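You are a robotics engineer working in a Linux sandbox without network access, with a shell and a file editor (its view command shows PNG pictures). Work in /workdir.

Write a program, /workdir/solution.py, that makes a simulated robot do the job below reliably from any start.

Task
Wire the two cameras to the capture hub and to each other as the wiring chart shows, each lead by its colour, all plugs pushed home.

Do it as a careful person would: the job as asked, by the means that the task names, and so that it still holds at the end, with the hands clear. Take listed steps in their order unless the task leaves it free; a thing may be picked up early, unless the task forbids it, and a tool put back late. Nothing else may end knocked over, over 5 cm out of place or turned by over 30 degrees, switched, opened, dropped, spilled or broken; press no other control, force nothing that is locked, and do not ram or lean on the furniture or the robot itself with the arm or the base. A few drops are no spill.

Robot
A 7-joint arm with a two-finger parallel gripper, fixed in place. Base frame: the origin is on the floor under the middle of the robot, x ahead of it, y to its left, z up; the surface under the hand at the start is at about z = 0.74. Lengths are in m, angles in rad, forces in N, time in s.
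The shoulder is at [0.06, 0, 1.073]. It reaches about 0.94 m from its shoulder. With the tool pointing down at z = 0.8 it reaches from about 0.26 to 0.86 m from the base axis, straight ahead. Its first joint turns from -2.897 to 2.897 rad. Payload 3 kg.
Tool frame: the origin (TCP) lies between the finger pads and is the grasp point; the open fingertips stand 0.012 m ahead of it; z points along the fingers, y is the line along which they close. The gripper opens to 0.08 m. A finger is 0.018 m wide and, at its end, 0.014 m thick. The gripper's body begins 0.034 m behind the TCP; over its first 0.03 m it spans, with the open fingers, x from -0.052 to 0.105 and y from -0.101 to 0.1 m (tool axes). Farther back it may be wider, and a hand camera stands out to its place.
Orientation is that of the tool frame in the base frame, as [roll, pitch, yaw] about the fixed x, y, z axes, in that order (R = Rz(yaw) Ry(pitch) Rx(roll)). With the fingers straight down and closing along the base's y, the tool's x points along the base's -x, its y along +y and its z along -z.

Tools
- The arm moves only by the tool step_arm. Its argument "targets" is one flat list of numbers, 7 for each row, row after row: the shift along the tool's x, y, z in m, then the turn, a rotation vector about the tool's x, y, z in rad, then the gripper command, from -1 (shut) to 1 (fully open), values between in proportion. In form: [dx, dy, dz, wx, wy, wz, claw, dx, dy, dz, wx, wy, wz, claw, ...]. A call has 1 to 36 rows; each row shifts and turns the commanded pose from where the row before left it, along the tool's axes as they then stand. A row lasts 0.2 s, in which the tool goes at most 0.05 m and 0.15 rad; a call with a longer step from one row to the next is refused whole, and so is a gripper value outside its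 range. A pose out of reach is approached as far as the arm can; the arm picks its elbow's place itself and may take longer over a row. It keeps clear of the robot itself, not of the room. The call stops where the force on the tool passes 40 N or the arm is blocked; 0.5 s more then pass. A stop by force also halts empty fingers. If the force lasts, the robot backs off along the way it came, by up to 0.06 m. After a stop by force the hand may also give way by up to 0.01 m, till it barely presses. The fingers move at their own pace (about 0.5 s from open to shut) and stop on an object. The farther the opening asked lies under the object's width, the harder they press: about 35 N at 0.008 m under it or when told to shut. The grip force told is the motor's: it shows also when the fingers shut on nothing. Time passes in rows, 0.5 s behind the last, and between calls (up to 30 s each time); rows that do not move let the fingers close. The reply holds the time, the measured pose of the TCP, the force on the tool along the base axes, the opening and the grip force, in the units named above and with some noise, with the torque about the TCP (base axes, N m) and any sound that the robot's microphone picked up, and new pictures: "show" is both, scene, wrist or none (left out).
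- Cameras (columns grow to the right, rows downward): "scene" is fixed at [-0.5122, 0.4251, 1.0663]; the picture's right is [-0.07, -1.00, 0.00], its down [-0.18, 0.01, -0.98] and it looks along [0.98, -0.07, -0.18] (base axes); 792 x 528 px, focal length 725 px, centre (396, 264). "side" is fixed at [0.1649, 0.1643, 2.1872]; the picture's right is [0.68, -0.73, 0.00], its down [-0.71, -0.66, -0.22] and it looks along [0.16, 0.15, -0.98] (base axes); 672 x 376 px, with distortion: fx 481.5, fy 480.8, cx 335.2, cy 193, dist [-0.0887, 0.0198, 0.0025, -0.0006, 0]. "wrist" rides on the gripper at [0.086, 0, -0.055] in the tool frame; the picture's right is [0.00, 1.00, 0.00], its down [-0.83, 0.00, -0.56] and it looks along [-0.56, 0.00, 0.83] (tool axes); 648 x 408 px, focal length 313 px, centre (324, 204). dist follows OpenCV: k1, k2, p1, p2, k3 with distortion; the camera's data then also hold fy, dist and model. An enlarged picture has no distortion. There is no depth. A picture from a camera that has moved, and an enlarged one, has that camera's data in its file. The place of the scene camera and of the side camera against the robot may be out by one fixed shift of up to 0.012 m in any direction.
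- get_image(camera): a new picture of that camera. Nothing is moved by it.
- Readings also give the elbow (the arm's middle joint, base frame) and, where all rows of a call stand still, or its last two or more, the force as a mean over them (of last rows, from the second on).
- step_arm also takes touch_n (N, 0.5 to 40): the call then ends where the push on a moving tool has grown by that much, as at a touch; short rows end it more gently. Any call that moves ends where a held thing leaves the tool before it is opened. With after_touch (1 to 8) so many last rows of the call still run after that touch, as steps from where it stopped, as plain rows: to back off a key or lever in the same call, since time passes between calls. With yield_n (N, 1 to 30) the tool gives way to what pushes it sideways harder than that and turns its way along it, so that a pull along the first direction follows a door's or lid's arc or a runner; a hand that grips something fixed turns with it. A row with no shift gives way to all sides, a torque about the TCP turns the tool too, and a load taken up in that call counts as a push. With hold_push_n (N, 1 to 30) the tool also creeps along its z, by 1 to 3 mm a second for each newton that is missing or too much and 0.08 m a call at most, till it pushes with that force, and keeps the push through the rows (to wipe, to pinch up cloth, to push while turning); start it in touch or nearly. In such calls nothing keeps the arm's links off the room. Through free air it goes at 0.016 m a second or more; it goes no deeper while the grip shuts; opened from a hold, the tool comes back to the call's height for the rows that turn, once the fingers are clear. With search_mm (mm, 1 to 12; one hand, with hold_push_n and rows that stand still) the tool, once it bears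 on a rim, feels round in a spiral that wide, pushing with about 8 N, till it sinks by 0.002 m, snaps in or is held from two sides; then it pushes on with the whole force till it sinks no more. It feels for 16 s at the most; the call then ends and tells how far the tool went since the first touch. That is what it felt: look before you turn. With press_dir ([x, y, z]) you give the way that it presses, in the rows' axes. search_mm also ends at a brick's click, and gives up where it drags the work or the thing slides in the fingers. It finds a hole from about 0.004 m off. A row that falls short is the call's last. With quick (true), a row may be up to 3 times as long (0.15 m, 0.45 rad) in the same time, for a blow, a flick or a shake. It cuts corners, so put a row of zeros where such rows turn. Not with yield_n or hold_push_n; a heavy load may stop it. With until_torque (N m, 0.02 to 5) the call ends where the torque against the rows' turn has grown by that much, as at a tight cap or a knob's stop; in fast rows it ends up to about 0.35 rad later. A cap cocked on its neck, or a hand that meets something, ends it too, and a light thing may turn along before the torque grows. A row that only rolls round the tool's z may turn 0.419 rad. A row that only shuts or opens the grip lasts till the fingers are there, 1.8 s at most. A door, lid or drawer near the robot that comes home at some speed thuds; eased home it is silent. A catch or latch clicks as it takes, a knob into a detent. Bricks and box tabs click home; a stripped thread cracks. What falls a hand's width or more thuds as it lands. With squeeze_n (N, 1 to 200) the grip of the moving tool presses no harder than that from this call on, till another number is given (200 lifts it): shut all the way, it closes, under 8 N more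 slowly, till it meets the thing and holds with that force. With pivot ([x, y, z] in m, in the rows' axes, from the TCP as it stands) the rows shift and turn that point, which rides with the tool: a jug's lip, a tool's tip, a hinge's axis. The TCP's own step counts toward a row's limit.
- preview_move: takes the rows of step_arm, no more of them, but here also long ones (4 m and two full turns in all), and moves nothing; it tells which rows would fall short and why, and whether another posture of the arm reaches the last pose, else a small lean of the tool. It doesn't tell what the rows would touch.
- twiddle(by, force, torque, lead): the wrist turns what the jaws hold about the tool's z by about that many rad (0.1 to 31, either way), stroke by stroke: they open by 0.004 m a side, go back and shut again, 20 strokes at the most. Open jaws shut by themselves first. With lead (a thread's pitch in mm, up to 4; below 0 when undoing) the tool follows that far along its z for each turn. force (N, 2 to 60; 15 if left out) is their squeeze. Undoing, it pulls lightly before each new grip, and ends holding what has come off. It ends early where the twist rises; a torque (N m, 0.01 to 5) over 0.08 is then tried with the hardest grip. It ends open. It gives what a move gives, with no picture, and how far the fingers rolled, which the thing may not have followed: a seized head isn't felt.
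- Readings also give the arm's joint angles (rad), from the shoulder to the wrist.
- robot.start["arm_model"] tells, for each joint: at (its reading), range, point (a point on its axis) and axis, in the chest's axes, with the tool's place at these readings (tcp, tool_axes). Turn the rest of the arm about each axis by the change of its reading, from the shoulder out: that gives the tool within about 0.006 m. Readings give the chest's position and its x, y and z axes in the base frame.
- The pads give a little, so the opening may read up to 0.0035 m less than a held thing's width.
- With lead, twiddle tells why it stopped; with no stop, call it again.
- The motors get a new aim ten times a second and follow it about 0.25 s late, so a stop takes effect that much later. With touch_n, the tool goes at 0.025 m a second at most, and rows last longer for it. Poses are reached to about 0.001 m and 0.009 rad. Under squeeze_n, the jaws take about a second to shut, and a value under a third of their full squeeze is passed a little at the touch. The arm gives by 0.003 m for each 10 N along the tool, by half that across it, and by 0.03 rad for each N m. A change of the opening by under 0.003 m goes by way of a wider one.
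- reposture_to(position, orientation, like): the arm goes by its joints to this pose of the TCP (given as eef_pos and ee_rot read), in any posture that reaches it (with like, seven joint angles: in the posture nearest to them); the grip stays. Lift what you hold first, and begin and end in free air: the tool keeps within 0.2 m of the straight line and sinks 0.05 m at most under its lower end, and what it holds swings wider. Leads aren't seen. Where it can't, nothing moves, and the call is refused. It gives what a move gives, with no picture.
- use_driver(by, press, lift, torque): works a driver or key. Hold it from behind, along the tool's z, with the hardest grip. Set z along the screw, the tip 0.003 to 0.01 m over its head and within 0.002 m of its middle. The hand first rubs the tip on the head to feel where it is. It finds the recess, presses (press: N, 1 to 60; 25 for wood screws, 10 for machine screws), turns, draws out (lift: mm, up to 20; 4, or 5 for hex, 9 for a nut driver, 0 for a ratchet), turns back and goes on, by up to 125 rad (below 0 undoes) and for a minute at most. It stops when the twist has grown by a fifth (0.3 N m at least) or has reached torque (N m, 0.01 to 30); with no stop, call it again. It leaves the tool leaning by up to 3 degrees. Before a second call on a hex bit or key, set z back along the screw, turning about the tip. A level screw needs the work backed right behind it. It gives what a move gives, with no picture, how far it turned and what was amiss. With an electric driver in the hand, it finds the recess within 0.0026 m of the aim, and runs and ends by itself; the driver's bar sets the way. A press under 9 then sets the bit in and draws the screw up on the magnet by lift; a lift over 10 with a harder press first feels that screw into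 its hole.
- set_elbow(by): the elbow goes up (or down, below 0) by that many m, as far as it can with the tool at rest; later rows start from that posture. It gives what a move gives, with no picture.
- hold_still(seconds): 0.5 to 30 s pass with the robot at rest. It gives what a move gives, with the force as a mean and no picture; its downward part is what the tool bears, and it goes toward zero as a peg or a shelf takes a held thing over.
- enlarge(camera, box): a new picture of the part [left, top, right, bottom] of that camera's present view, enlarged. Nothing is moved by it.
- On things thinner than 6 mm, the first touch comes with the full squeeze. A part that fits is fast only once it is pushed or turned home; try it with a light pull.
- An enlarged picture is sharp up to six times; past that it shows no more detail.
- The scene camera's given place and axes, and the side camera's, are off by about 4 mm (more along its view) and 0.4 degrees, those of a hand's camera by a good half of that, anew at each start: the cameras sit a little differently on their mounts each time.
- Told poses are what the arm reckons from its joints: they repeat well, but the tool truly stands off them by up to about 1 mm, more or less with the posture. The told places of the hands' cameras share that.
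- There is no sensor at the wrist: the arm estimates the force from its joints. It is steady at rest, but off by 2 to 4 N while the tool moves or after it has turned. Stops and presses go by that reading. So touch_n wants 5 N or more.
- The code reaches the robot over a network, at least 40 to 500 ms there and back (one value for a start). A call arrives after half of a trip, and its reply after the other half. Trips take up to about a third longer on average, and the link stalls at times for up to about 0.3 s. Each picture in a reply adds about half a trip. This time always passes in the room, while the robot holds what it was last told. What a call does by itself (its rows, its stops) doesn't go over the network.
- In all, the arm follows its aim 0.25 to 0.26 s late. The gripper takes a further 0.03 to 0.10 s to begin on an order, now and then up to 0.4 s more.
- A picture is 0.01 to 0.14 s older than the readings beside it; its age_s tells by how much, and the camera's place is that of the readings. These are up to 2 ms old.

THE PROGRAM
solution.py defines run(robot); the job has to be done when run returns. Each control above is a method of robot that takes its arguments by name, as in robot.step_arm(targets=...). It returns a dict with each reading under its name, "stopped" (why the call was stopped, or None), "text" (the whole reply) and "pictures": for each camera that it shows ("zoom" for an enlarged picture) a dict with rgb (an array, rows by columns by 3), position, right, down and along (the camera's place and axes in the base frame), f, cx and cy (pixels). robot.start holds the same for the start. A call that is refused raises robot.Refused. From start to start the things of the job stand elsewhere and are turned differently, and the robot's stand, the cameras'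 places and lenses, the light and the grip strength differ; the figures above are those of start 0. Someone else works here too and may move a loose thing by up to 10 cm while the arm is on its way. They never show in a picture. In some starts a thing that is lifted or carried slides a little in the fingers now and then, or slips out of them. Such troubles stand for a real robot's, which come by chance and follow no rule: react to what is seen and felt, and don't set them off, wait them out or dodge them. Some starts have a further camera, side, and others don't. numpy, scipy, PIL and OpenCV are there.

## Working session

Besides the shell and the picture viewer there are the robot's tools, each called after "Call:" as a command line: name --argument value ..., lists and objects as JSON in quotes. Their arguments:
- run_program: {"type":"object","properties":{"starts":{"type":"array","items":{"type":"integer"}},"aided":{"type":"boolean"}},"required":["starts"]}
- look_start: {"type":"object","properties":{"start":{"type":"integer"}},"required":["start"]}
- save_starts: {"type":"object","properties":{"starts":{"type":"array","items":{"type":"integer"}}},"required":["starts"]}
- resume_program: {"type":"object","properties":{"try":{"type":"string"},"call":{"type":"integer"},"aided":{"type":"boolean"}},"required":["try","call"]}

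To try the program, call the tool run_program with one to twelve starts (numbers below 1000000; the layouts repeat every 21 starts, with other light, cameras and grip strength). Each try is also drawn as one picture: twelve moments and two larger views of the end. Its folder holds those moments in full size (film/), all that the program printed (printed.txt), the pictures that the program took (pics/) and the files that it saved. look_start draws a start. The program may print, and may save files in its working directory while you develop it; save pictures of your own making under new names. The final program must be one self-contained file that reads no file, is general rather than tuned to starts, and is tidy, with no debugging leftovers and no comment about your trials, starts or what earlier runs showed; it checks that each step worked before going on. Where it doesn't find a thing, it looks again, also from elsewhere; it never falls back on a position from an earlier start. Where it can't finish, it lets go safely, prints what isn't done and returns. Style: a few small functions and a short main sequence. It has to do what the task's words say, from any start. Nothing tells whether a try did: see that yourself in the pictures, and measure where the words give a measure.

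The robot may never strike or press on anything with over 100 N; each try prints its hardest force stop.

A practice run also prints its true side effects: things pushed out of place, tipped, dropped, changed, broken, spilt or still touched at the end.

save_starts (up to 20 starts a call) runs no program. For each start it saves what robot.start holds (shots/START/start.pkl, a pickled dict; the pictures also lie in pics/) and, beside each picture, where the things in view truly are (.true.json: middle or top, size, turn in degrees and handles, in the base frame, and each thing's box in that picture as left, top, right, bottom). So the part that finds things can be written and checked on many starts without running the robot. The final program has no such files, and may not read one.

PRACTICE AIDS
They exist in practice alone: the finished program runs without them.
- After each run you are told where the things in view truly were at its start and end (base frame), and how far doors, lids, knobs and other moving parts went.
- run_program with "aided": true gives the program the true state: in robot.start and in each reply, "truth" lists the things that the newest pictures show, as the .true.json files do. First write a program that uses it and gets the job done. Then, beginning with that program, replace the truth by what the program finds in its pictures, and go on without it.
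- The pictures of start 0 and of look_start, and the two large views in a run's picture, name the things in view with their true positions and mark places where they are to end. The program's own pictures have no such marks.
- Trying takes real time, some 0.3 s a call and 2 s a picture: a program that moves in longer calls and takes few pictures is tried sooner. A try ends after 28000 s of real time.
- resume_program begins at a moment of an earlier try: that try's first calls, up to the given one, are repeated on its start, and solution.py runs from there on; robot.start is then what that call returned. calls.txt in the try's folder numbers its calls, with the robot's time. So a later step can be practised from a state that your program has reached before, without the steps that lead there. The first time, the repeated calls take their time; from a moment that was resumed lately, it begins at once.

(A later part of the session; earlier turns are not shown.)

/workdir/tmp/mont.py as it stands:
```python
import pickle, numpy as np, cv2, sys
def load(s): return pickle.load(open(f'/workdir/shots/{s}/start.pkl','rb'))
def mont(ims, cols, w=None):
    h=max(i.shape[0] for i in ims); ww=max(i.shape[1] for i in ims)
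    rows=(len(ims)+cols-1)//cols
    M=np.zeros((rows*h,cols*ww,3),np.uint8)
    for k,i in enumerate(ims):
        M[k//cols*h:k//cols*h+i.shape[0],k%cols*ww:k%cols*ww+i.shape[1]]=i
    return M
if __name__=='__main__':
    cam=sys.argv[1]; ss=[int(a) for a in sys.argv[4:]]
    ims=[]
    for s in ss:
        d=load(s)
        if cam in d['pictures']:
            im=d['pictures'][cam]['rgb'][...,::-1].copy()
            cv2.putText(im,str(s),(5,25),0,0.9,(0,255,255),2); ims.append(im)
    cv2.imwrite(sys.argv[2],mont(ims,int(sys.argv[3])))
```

View /workdir/tmp/a.png

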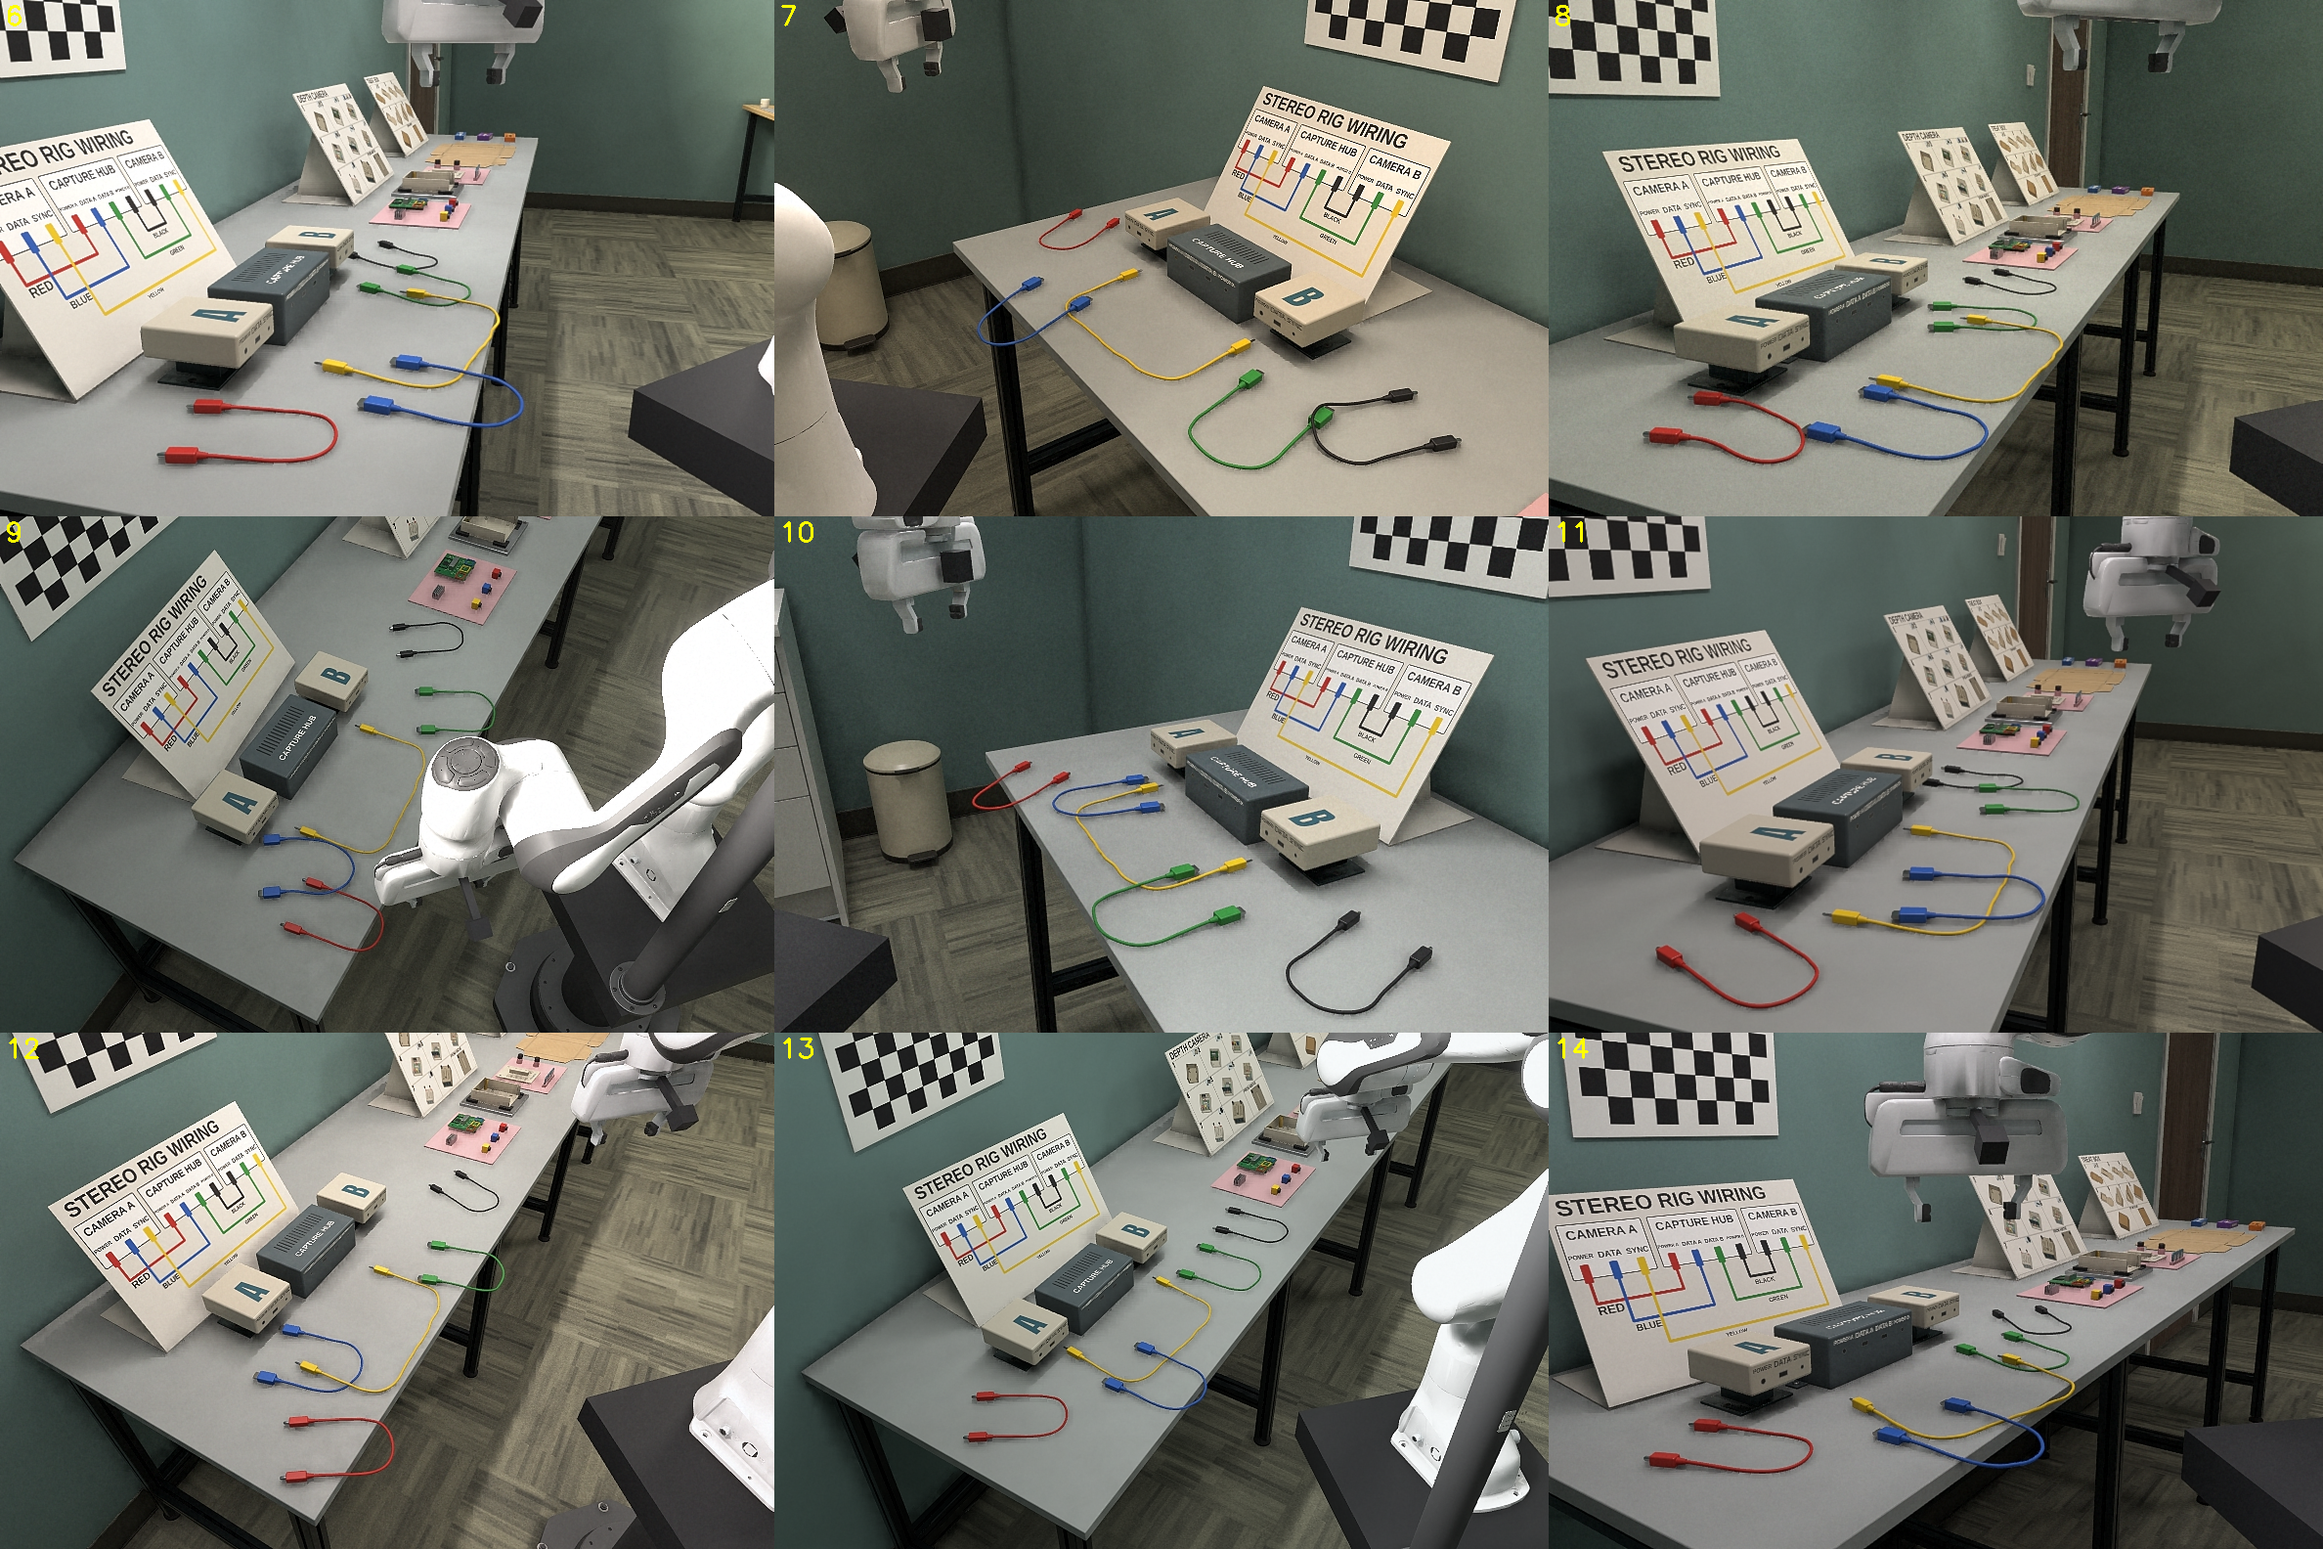

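View /workdir/tmp/b.png

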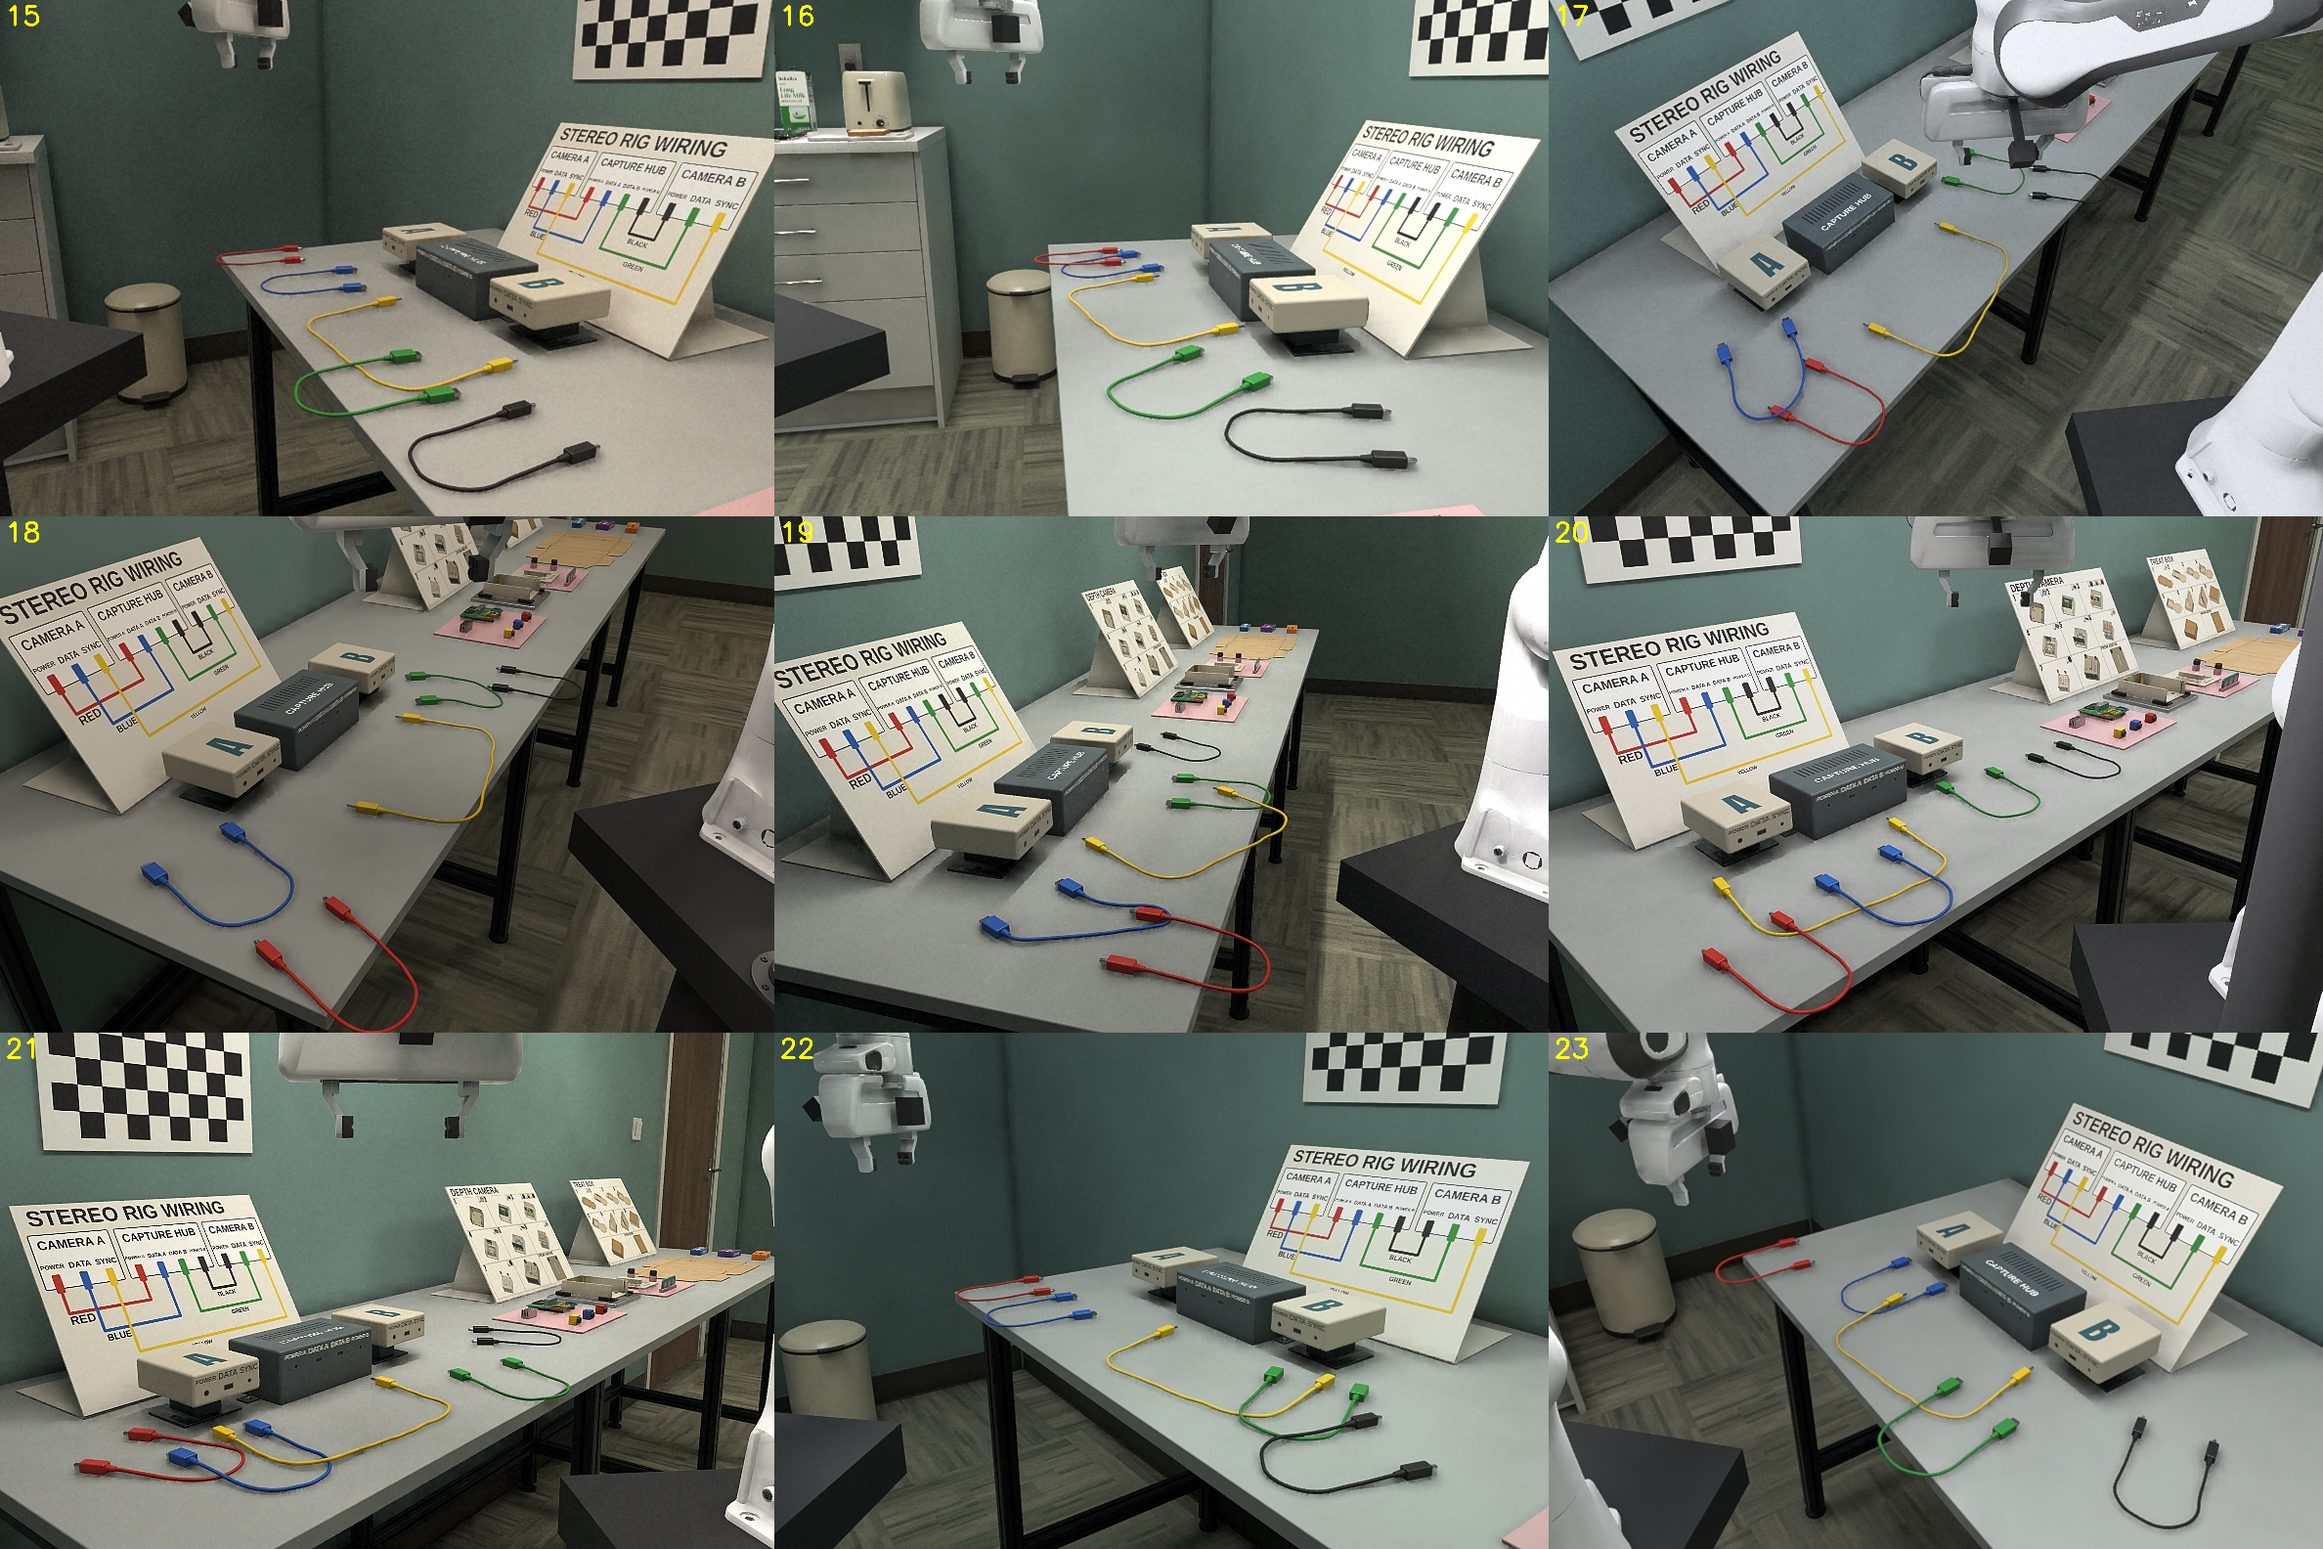

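```bash
cd /workdir
cat > solution.py <<'E'
import numpy as np, pickle
from scipy.spatial.transform import Rotation as Rot

def pose(r):
    return np.array(r['eef_pos']), Rot.from_euler('xyz', r['ee_rot']).as_matrix()

def frame(heading, tilt=0.0):
    R = np.diag([-1.0, 1.0, -1.0])
    return Rot.from_euler('z', heading).as_matrix() @ Rot.from_euler('y', -tilt).as_matrix() @ R

class Arm:
    def __init__(s, robot):
        s.robot = robot; s.r = robot.start; s.grip = 1.0; s.log=[]
    def go(s, p, R, step=0.04, **kw):
        p0, R0 = pose(s.r)
        w = Rot.from_matrix(R0.T @ R).as_rotvec()
        n = int(max(1, np.ceil(np.linalg.norm(p - p0) / step), np.ceil(np.linalg.norm(w) / 0.13)))
        rows = []
        for k in range(n):
            Rk = R0 @ Rot.from_rotvec(w * k / n).as_matrix()
            rows += list(Rk.T @ (p - p0) / n) + list(w / n) + [s.grip]
        s.r = s.robot.step_arm(targets=[float(v) for v in rows], **kw)
        p1,R1=pose(s.r)
        print('go', np.round(p,4), 'err', np.round((p1-p)*1000,2), np.round(Rot.from_matrix(R1@R.T).as_rotvec(),4), s.r['stopped'], s.r['wrist_force'], s.r['joint angles'])
        return s.r
    def pic(s, box=None):
        r = s.robot.enlarge(camera='wrist', box=box) if box else s.robot.get_image(camera='wrist')
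        print(r['text'])
        p = list(r['pictures'].values())[0]
        s.log.append((pose(s.r), p))
        return p

def run(robot):
    a = Arm(robot)
    h = np.radians(45)
    f = np.array([np.cos(h), np.sin(h), 0]); l = np.array([-np.sin(h), np.cos(h), 0]); z = np.array([0,0,1.])
    a.go(0.5*f + 1.1*z, frame(h)); print(a.r['text']); a.pic()
    a.go(0.6*f + 0.95*z, frame(h,0.3)); a.pic()
    for y in (0.14, 0, -0.14):
        a.go(0.58*f + y*l + 0.86*z, frame(h,0.6)); a.pic(); a.pic([162,102,486,306])
    pickle.dump(a.log, open('log.pkl','wb'))
E
```

```text
(no output)
```

Call:
run_program --starts '[0]' --aided true

```text
start 0: the program ran to its end; ended at 14 s after 13 calls; force stops 0; side effects: none; picture: runs/003_start0/film.png
truly, at the start (base frame, m): red lead middle [0.238, 0.6, 0.743]; red plug middle [0.223, 0.702, 0.746], turned -18.0 degrees; red plug middle [0.311, 0.674, 0.746], turned -18.0 degrees; blue lead middle [0.212, 0.508, 0.744]; blue plug middle [0.238, 0.613, 0.746], turned -44.0 degrees; blue plug middle [0.319, 0.538, 0.746], turned -46.0 degrees; yellow lead middle [0.309, 0.4, 0.743]; yellow plug middle [0.306, 0.579, 0.746], turned -50.0 degrees; yellow plug middle [0.486, 0.37, 0.746], turned -49.0 degrees; green lead middle [0.456, 0.157, 0.743]; green plug middle [0.512, 0.251, 0.746], turned -61.0 degrees; green plug middle [0.565, 0.155, 0.746], turned -61.0 degrees; black lead middle [0.74, 0.068, 0.743]; black plug middle [0.707, 0.166, 0.746], turned -8.0 degrees; black plug middle [0.798, 0.153, 0.746], turned -8.0 degrees
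truly, at the end (base frame, m): red lead middle [0.238, 0.6, 0.743]; red plug middle [0.223, 0.702, 0.746], turned -18.0 degrees; red plug middle [0.311, 0.674, 0.746], turned -18.0 degrees; blue lead middle [0.212, 0.508, 0.744]; blue plug middle [0.238, 0.613, 0.746], turned -44.0 degrees; blue plug middle [0.319, 0.538, 0.746], turned -46.0 degrees; yellow lead middle [0.309, 0.4, 0.743]; yellow plug middle [0.306, 0.579, 0.746], turned -50.0 degrees; yellow plug middle [0.486, 0.37, 0.746], turned -49.0 degrees; green lead middle [0.456, 0.157, 0.743]; green plug middle [0.512, 0.251, 0.746], turned -61.0 degrees; green plug middle [0.565, 0.155, 0.746], turned -61.0 degrees; black lead middle [0.74, 0.068, 0.743]; black plug middle [0.707, 0.166, 0.746], turned -8.0 degrees; black plug middle [0.798, 0.153, 0.746], turned -8.0 degrees; wiring chart middle [0.598, 0.685, 0.873], turned -43.0 degrees
go [0.3536 0.3536 1.1   ] err [ 0.55  0.15 -0.4 ] [ 0.0025 -0.0017  0.0002] None [-1.1, 1.7, 0.7] [0.913, -0.288, -0.033, 2.309, -0.012, 1.115, 0.101]
t: 2.1
eef_pos: [0.3541, 0.3537, 1.0996]
ee_rot: [3.141, 0.003, -2.356]
wrist_force: [-1.1, 1.7, 0.7]
torque: [-0.18, -0.15, -0.09]
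width: 0.08
grasp_force: 0.1
joint angles: [0.913, -0.288, -0.033, 2.309, -0.012, 1.115, 0.101]
elbow: [0.0558, -0.0098, 1.3988]
joints allow a turn about the tool's z of: [2.094, -3.84]
chest position: [0.0, 0.0001, 1.0731]
chest axes: [[1.0, 0.0, 0.0], [0.0, 1.0, 0.0], [0.0, 0.0, 1.0]]
taken
go [0.4243 0.4243 0.95  ] err [-1.16 -0.16  0.3 ] [-0.0038  0.0033 -0.0019] None [-2.7, 1.0, 1.0] [0.883, 0.106, -0.021, 2.384, -0.061, 0.356, 0.133]
taken
go [0.3111 0.5091 0.86  ] err [ 0.37 -0.42 -0.5 ] [ 0.0061  0.0004 -0.0006] None [-2.8, 2.6, 2.0] [1.885, 0.536, -0.824, 2.44, -0.482, -0.283, 0.969]
taken
2.00 times; it has an f, cx and cy of its own
go [0.4101 0.4101 0.86  ] err [-0.62  0.68  0.8 ] [-0.0034 -0.002   0.0026] None [-3.0, 4.4, 1.6] [1.548, 0.496, -0.819, 2.503, -0.716, -0.442, 0.873]
taken
2.00 times; it has an f, cx and cy of its own
go [0.5091 0.3111 0.86  ] err [ 0.58 -0.43 -0.2 ] [-0.0071  0.0028  0.0012] None [-2.5, 2.9, 1.1] [0.946, 0.473, -0.574, 2.405, -1.004, -0.487, 0.785]
taken
2.00 times; it has an f, cx and cy of its own
```

```bash
cd /workdir; ls -R runs/003_start0 | head -70; cat runs/003_start0/calls.txt
```

```text
runs/003_start0:
calls.txt
film
film.png
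log.pkl
pics
printed.txt
solution.py

runs/003_start0/film:
00_0s.png
01_0s.png
02_7s.png
03_7s.png
04_7s.png
05_7s.png
06_12s.png
07_12s.png
08_12s.png
09_12s.png
10_14s.png
11_14s.png

runs/003_start0/pics:
000_scene.json
000_scene.png
000_side.json
000_side.png
000_wrist.json
000_wrist.png
002_wrist.json
002_wrist.png
004_wrist.json
004_wrist.png
007_wrist.json
007_wrist.png
008_zoom.json
008_zoom.png
010_wrist.json
010_wrist.png
011_zoom.json
011_zoom.png
014_wrist.json
014_wrist.png
015_zoom.json
015_zoom.png
1 2.1 s step_arm
2 2.5 s get_image
3 4.6 s step_arm
4 5.0 s get_image
5 6.9 s step_arm
6 7.3 s get_image
7 7.8 s enlarge
8 9.6 s step_arm
9 10.0 s get_image
10 10.6 s enlarge
11 12.4 s step_arm
12 12.8 s get_image
13 13.3 s enlarge
```

```bash
cd /workdir; python3 - <<'E'
import sys; sys.path.insert(0,'/workdir/tmp')
from mont import *
L=pickle.load(open('runs/003_start0/log.pkl','rb'))
for p,q in L: print({k:v for k,v in q.items() if k!='rgb'}, q['rgb'].shape)
cv2.imwrite('tmp/a.png',mont([q['rgb'][...,::-1] for p,q in L],2))
E
```

```text
{'position': array([0.2926, 0.2923, 1.1534]), 'right': array([-0.7039,  0.7103, -0.0019]), 'down': array([0.585 , 0.5812, 0.5656]), 'along': array([ 0.4029,  0.397 , -0.8246]), 'f': 313.2, 'cx': 324.0, 'cy': 204.0, 'age_s': 0.034} (408, 648, 3)
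{'position': array([0.3535, 0.354 , 0.9765]), 'right': array([-0.7052,  0.7091, -0.0024]), 'down': array([0.4431, 0.4433, 0.7792]), 'along': array([ 0.5535,  0.5485, -0.6268]), 'f': 313.2, 'cx': 324.0, 'cy': 204.0, 'age_s': 0.05} (408, 648, 3)
{'position': array([0.2387, 0.4364, 0.8552]), 'right': array([-7.070e-01,  7.072e-01,  3.000e-04]), 'down': array([0.2557, 0.2552, 0.9324]), 'along': array([ 0.6594,  0.6593, -0.3613]), 'f': 313.2, 'cx': 324.0, 'cy': 204.0, 'age_s': 0.036} (408, 648, 3)
{'position': array([0.2389, 0.4363, 0.8552]), 'right': array([-7.067e-01,  7.075e-01,  2.000e-04]), 'down': array([0.2558, 0.2553, 0.9324]), 'along': array([ 0.6596,  0.659 , -0.3614]), 'f': 626.3, 'cx': 324.0, 'cy': 204.0, 'age_s': 0.047} (408, 648, 3)
{'position': array([0.3377, 0.3379, 0.8574]), 'right': array([-0.7064,  0.7078, -0.0076]), 'down': array([0.2539, 0.2633, 0.9307]), 'along': array([ 0.6607,  0.6556, -0.3657]), 'f': 313.2, 'cx': 324.0, 'cy': 204.0, 'age_s': 0.04} (408, 648, 3)
{'position': array([0.3375, 0.338 , 0.8573]), 'right': array([-0.7062,  0.708 , -0.008 ]), 'down': array([0.2539, 0.2637, 0.9306]), 'along': array([ 0.6609,  0.6552, -0.366 ]), 'f': 626.3, 'cx': 324.0, 'cy': 204.0, 'age_s': 0.034} (408, 648, 3)
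{'position': array([0.4371, 0.2378, 0.8571]), 'right': array([-0.7057,  0.7084, -0.0041]), 'down': array([0.2599, 0.2642, 0.9288]), 'along': array([ 0.6591,  0.6545, -0.3706]), 'f': 313.2, 'cx': 324.0, 'cy': 204.0, 'age_s': 0.037} (408, 648, 3)
{'position': array([0.4371, 0.238 , 0.8571]), 'right': array([-0.7056,  0.7085, -0.0042]), 'down': array([0.2599, 0.2642, 0.9288]), 'along': array([ 0.6592,  0.6543, -0.3706]), 'f': 626.3, 'cx': 324.0, 'cy': 204.0, 'age_s': 0.047} (408, 648, 3)
```

View /workdir/tmp/a.png

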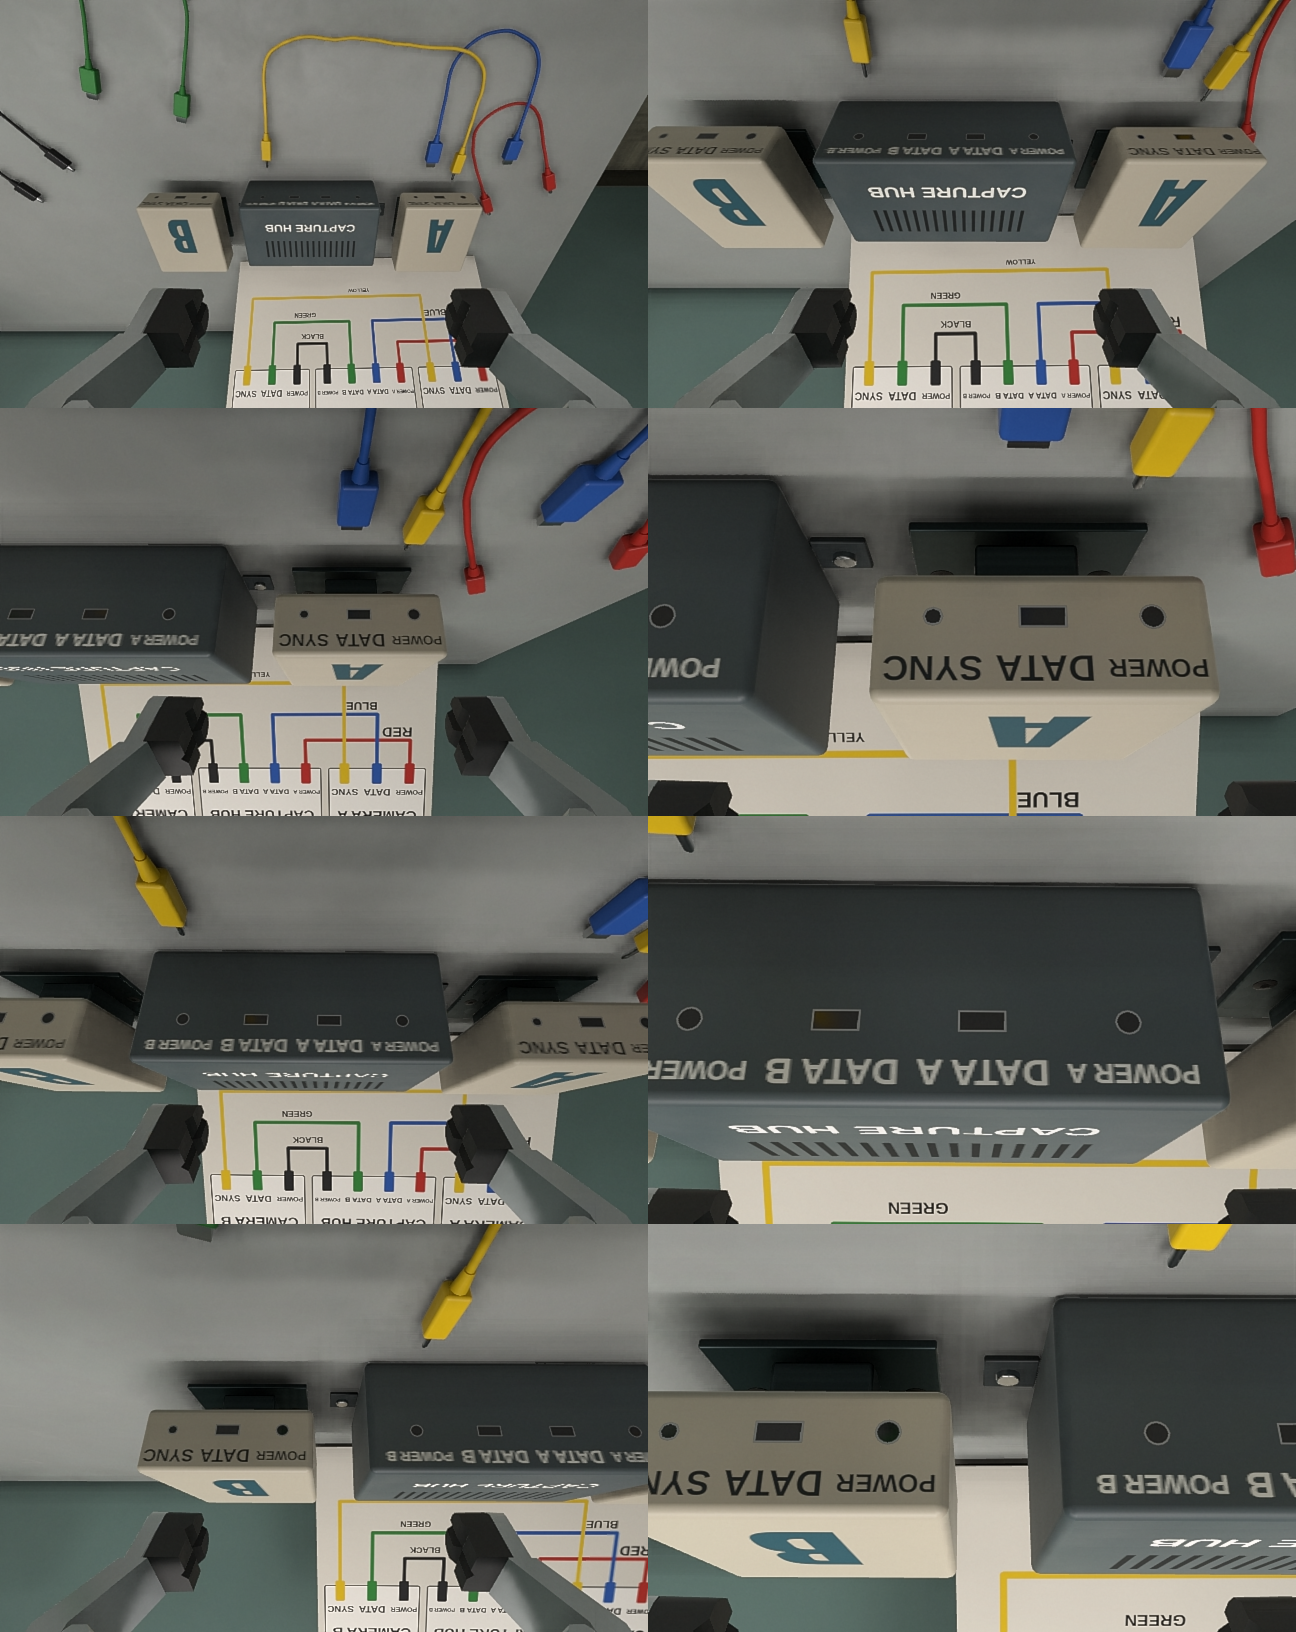

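```bash
cd /workdir; cat > tmp/geo.py <<'E'
import numpy as np
def ray(c,u,v):
    d=c['along']+c['right']*(u-c['cx'])/c['f']+c['down']*(v-c['cy'])/c['f']
    return d/np.linalg.norm(d)
def tri(obs):
    A=np.zeros((3,3));b=np.zeros(3)
    for c,u,v in obs:
        d=ray(c,u,v);M=np.eye(3)-np.outer(d,d);A+=M;b+=M@c['position']
    p=np.linalg.solve(A,b)
    res=[np.linalg.norm(np.cross(ray(c,u,v),p-c['position'])) for c,u,v in obs]
    return p,max(res)
def proj(c,P):
    d=np.asarray(P)-c['position']
    z=d@c['along']
    return np.stack([c['cx']+c['f']*(d@c['right'])/z,c['cy']+c['f']*(d@c['down'])/z],-1)
E
python3 - <<'E'
import sys; sys.path.insert(0,'/workdir/tmp')
from mont import *
from geo import *
L=[q for p,q in pickle.load(open('runs/003_start0/log.pkl','rb'))]
def o(k,x,y): return (L[k],x-648*(k%2),y-408*(k//2))
P={'Apow':[o(1,1228,137),o(2,413.5,614),o(3,1152,616)],
'Adat':[o(1,1184,137),o(2,358.5,614),o(3,1042.5,616),o(4,591,1022)],
'Asyn':[o(1,1140,137),o(2,304,614),o(3,933,616),o(4,537,1022)],
'HpA':[o(1,1033,137),o(2,168.5,613.5),o(4,402,1021),o(5,1128,1022),o(6,634,1431)],
'HdA':[o(1,975,137),o(2,95,613.5),o(4,329,1020),o(5,982,1021),o(6,562,1431)],
'HdB':[o(1,917,137),o(2,21,613.5),o(4,256,1019.5),o(5,835.5,1020),o(6,489,1431)],
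'HpB':[o(1,858.5,137),o(4,182.5,1019),o(5,689,1018),o(6,416.5,1431),o(7,1156.5,1433)],
'Bpow':[o(1,751,136.5),o(4,48,1018),o(6,282,1430),o(7,888,1432)],
'Bdat':[o(1,707,136),o(6,227.5,1430),o(7,778.5,1432)],
'Bsyn':[o(1,662,136),o(6,173,1429.5),o(7,668.5,1431)],
'hubtopFL':[o(1,1076,163),o(4,452,1060),o(5,1228,1103)],
'hubtopFR':[o(1,814,162),o(4,131,1059)],
'hubbotFL':[o(1,1060,103),o(4,437,954),o(2,226,546)],
'hubtopBL':[o(1,1051,241),o(4,414,1091),o(0,373,264)],
'AtopFR':[o(1,1107,160),o(2,273,655),o(3,871,697)],
'AtopFL':[o(1,1266,160),o(2,446,655),o(3,1218,698)],
'AtopBR':[o(1,1075,245),o(2,291,686),o(0,393,270)],
}
h=np.radians(47);f=np.array([np.cos(h),np.sin(h),0]);l=np.array([-np.sin(h),np.cos(h),0])
for k,v in P.items():
    p,r=tri(v);print(k,np.round(p,4),'f %.4f l %.4f'%(p@f,p@l),round(r*1000,2))
E
```

```text
Apow [0.3254 0.5993 0.788 ] f 0.6603 l 0.1707 0.3
Adat [0.349 0.576 0.788] f 0.6593 l 0.1376 0.44
Asyn [0.3722 0.5526 0.7881] f 0.6580 l 0.1047 0.73
HpA [0.4297 0.495  0.7881] f 0.6551 l 0.0233 0.55
HdA [0.4605 0.4636 0.7882] f 0.6532 l -0.0206 0.48
HdB [0.4916 0.4323 0.7883] f 0.6514 l -0.0647 0.46
HpB [0.5225 0.401  0.7885] f 0.6496 l -0.1087 0.46
Bpow [0.5791 0.3433 0.7888] f 0.6460 l -0.1894 0.59
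Bdat [0.6011 0.3194 0.7895] f 0.6436 l -0.2218 0.44
Bsyn [0.6238 0.296  0.7897] f 0.6419 l -0.2544 1.05
hubtopFL [0.4123 0.5181 0.8117] f 0.6601 l 0.0518 0.38
hubtopFR [0.5442 0.3838 0.8126] f 0.6518 l -0.1363 0.31
hubbotFL [0.4111 0.5168 0.7392] f 0.6583 l 0.0518 0.47
hubtopBL [0.4812 0.5868 0.8153] f 0.7573 l 0.0483 3.43
AtopFR [0.3954 0.5452 0.8078] f 0.6684 l 0.0827 7.21
AtopFL [0.3147 0.6117 0.8126] f 0.6620 l 0.1870 1.25
AtopBR [0.4724 0.6218 0.8115] f 0.7769 l 0.0786 4.25
```

```bash
cd /workdir
cat > tmp/explib.py <<'E'
import numpy as np, pickle
from scipy.spatial.transform import Rotation as Rot
Z=np.array([0,0,1.])
def pose(r):
    return np.array(r['eef_pos']), Rot.from_euler('xyz', r['ee_rot']).as_matrix()

def frame(heading, tilt=0.0):
    R = np.diag([-1.0, 1.0, -1.0])
    return Rot.from_euler('z', heading).as_matrix() @ Rot.from_euler('y', -tilt).as_matrix() @ R
def fl(h): return np.array([np.cos(h), np.sin(h), 0]), np.array([-np.sin(h), np.cos(h), 0])
def proj(c,P):
    d=np.asarray(P)-c['position']
    z=d@c['along']
    return np.stack([c['cx']+c['f']*(d@c['right'])/z,c['cy']+c['f']*(d@c['down'])/z],-1)
class Arm:
    def __init__(s, robot):
        s.robot = robot; s.r = robot.start; s.grip = 1.0; s.log=[]
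    def go(s, p, R, step=0.04, still=0, **kw):
        p0, R0 = pose(s.r)
        w = Rot.from_matrix(R0.T @ R).as_rotvec()
        n = int(max(1, np.ceil(np.linalg.norm(p - p0) / step), np.ceil(np.linalg.norm(w) / 0.13)))
        rows = []
        for k in range(n):
            Rk = R0 @ Rot.from_rotvec(w * k / n).as_matrix()
            rows += list(Rk.T @ (p - p0) / n) + list(w / n) + [s.grip]
        rows += [0,0,0,0,0,0,s.grip]*still
        s.r = s.robot.step_arm(targets=[float(v) for v in rows], **kw)
        p1,R1=pose(s.r)
        print('go', np.round(p,4), 'err', np.round((p1-p)*1000,2), np.round(Rot.from_matrix(R1@R.T).as_rotvec(),4), s.r['stopped'], s.r['wrist_force'], s.r['width'], s.extra())
        return s.r
    def extra(s):
        return [l for l in s.r['text'].split('\n') if l.split(':')[0] not in ('t','eef_pos','ee_rot','wrist_force','torque','width','grasp_force','joint angles','elbow','chest position','chest axes') and not l.startswith('joints allow')]
    def claw(s, w, n=3, **kw):
        s.grip = w/0.04-1
        s.r = s.robot.step_arm(targets=[0,0,0,0,0,0,s.grip]*n, **kw)
        print('claw', w, s.r['width'], s.r['grasp_force'], s.r['wrist_force'], s.r['eef_pos'], s.extra())
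    def pic(s, cam='wrist', box=None, only=None):
        r = s.robot.enlarge(camera=cam, box=[int(b) for b in box]) if box is not None else s.robot.get_image(camera=cam)
        p = list(r['pictures'].values())[0]
        if only and 'truth' in r:
            T=r['truth']; T=T['things'] if isinstance(T,dict) else T
            for t in T:
                if t['name']==only: print('   ',{k:v for k,v in t.items() if k not in('box','size')})
        s.log.append((pose(s.r), p))
        return p
    def zoom(s, cam, P, half, only=None):
        c = s.robot.start['pictures'][cam] if cam!='wrist' else None
        u,v=proj(c,P); H,W=c['rgb'].shape[:2]; hv=half*H/W
        u=np.clip(u,half,W-half); v=np.clip(v,hv,H-hv)
        return s.pic(cam,[u-half,v-hv,u+half,v+hv],only)
    def save(s): pickle.dump(s.log, open('log.pkl','wb'))
E
cat > tmp/main.py <<'E'
def run(robot):
    a = Arm(robot)
    print([k for k in robot.start])
    sc=robot.start['pictures']['scene']
    P=np.array([0.35,0.35,0.95]); d=P-sc['position']
    a.go(P+0.1*Z, frame(np.arctan2(d[1],d[0])+np.pi/2), still=2); a.zoom('scene',P+0.15*Z,130)
    a.claw(0.013)
    a.go(P+0.1*Z, frame(np.arctan2(d[1],d[0])), still=2); a.zoom('scene',P+0.15*Z,130)
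    a.claw(0.035)
    h=np.radians(29); f,l=fl(h); c=np.array([0.512,0.251,0.746])
    g=c-0.003*f+0.008*Z
    a.go(g+0.08*Z, frame(h), still=1); a.pic(only='green plug')
    a.go(g, frame(h), step=0.02, still=1); a.pic()
    a.claw(0.0,4); a.pic(box=[216,272,432,408],only='green plug')
    a.go(g+0.05*Z, frame(h), step=0.02, still=1); a.pic(box=[216,272,432,408],only='green plug'); a.zoom('scene',g+0.03*Z,130,only='green plug')
    h=np.radians(44.7); f,l=fl(h); port=np.array([.4916,.4323,.7883])
    q=port+0.008*Z-0.028*f
    a.go(q-0.05*f+0.01*Z, frame(h), step=0.02, still=1); 
    a.go(q-0.004*f, frame(h), step=0.01, still=2); a.pic(box=[216,272,432,408],only='green plug'); a.zoom('scene',q,130,only='green plug')
    a.go(q+0.015*f, frame(h), step=0.002, touch_n=20); a.pic(box=[216,272,432,408],only='green plug'); a.zoom('scene',q,130,only='green plug')
    a.save()
E
cat tmp/explib.py tmp/main.py > solution.py
cat > tmp/showlog.py <<'E'
import sys; sys.path.insert(0,'/workdir/tmp')
from mont import *
import glob
run=sorted(glob.glob('/workdir/runs/*'))[-1] if sys.argv[1]=='last' else sys.argv[1]
L=pickle.load(open(run+'/log.pkl','rb'))
idx=[int(a) for a in sys.argv[3:]] or range(len(L))
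ims=[]
for i in idx:
    im=L[i][1]['rgb'][...,::-1].copy(); im=cv2.resize(im,(648,int(648*im.shape[0]/im.shape[1])),interpolation=cv2.INTER_AREA); cv2.putText(im,str(i),(5,25),0,0.8,(0,255,255),2); ims.append(im)
cv2.imwrite('/workdir/tmp/a.png',mont(ims,int(sys.argv[2])))
E
```

```text
(no output)
```

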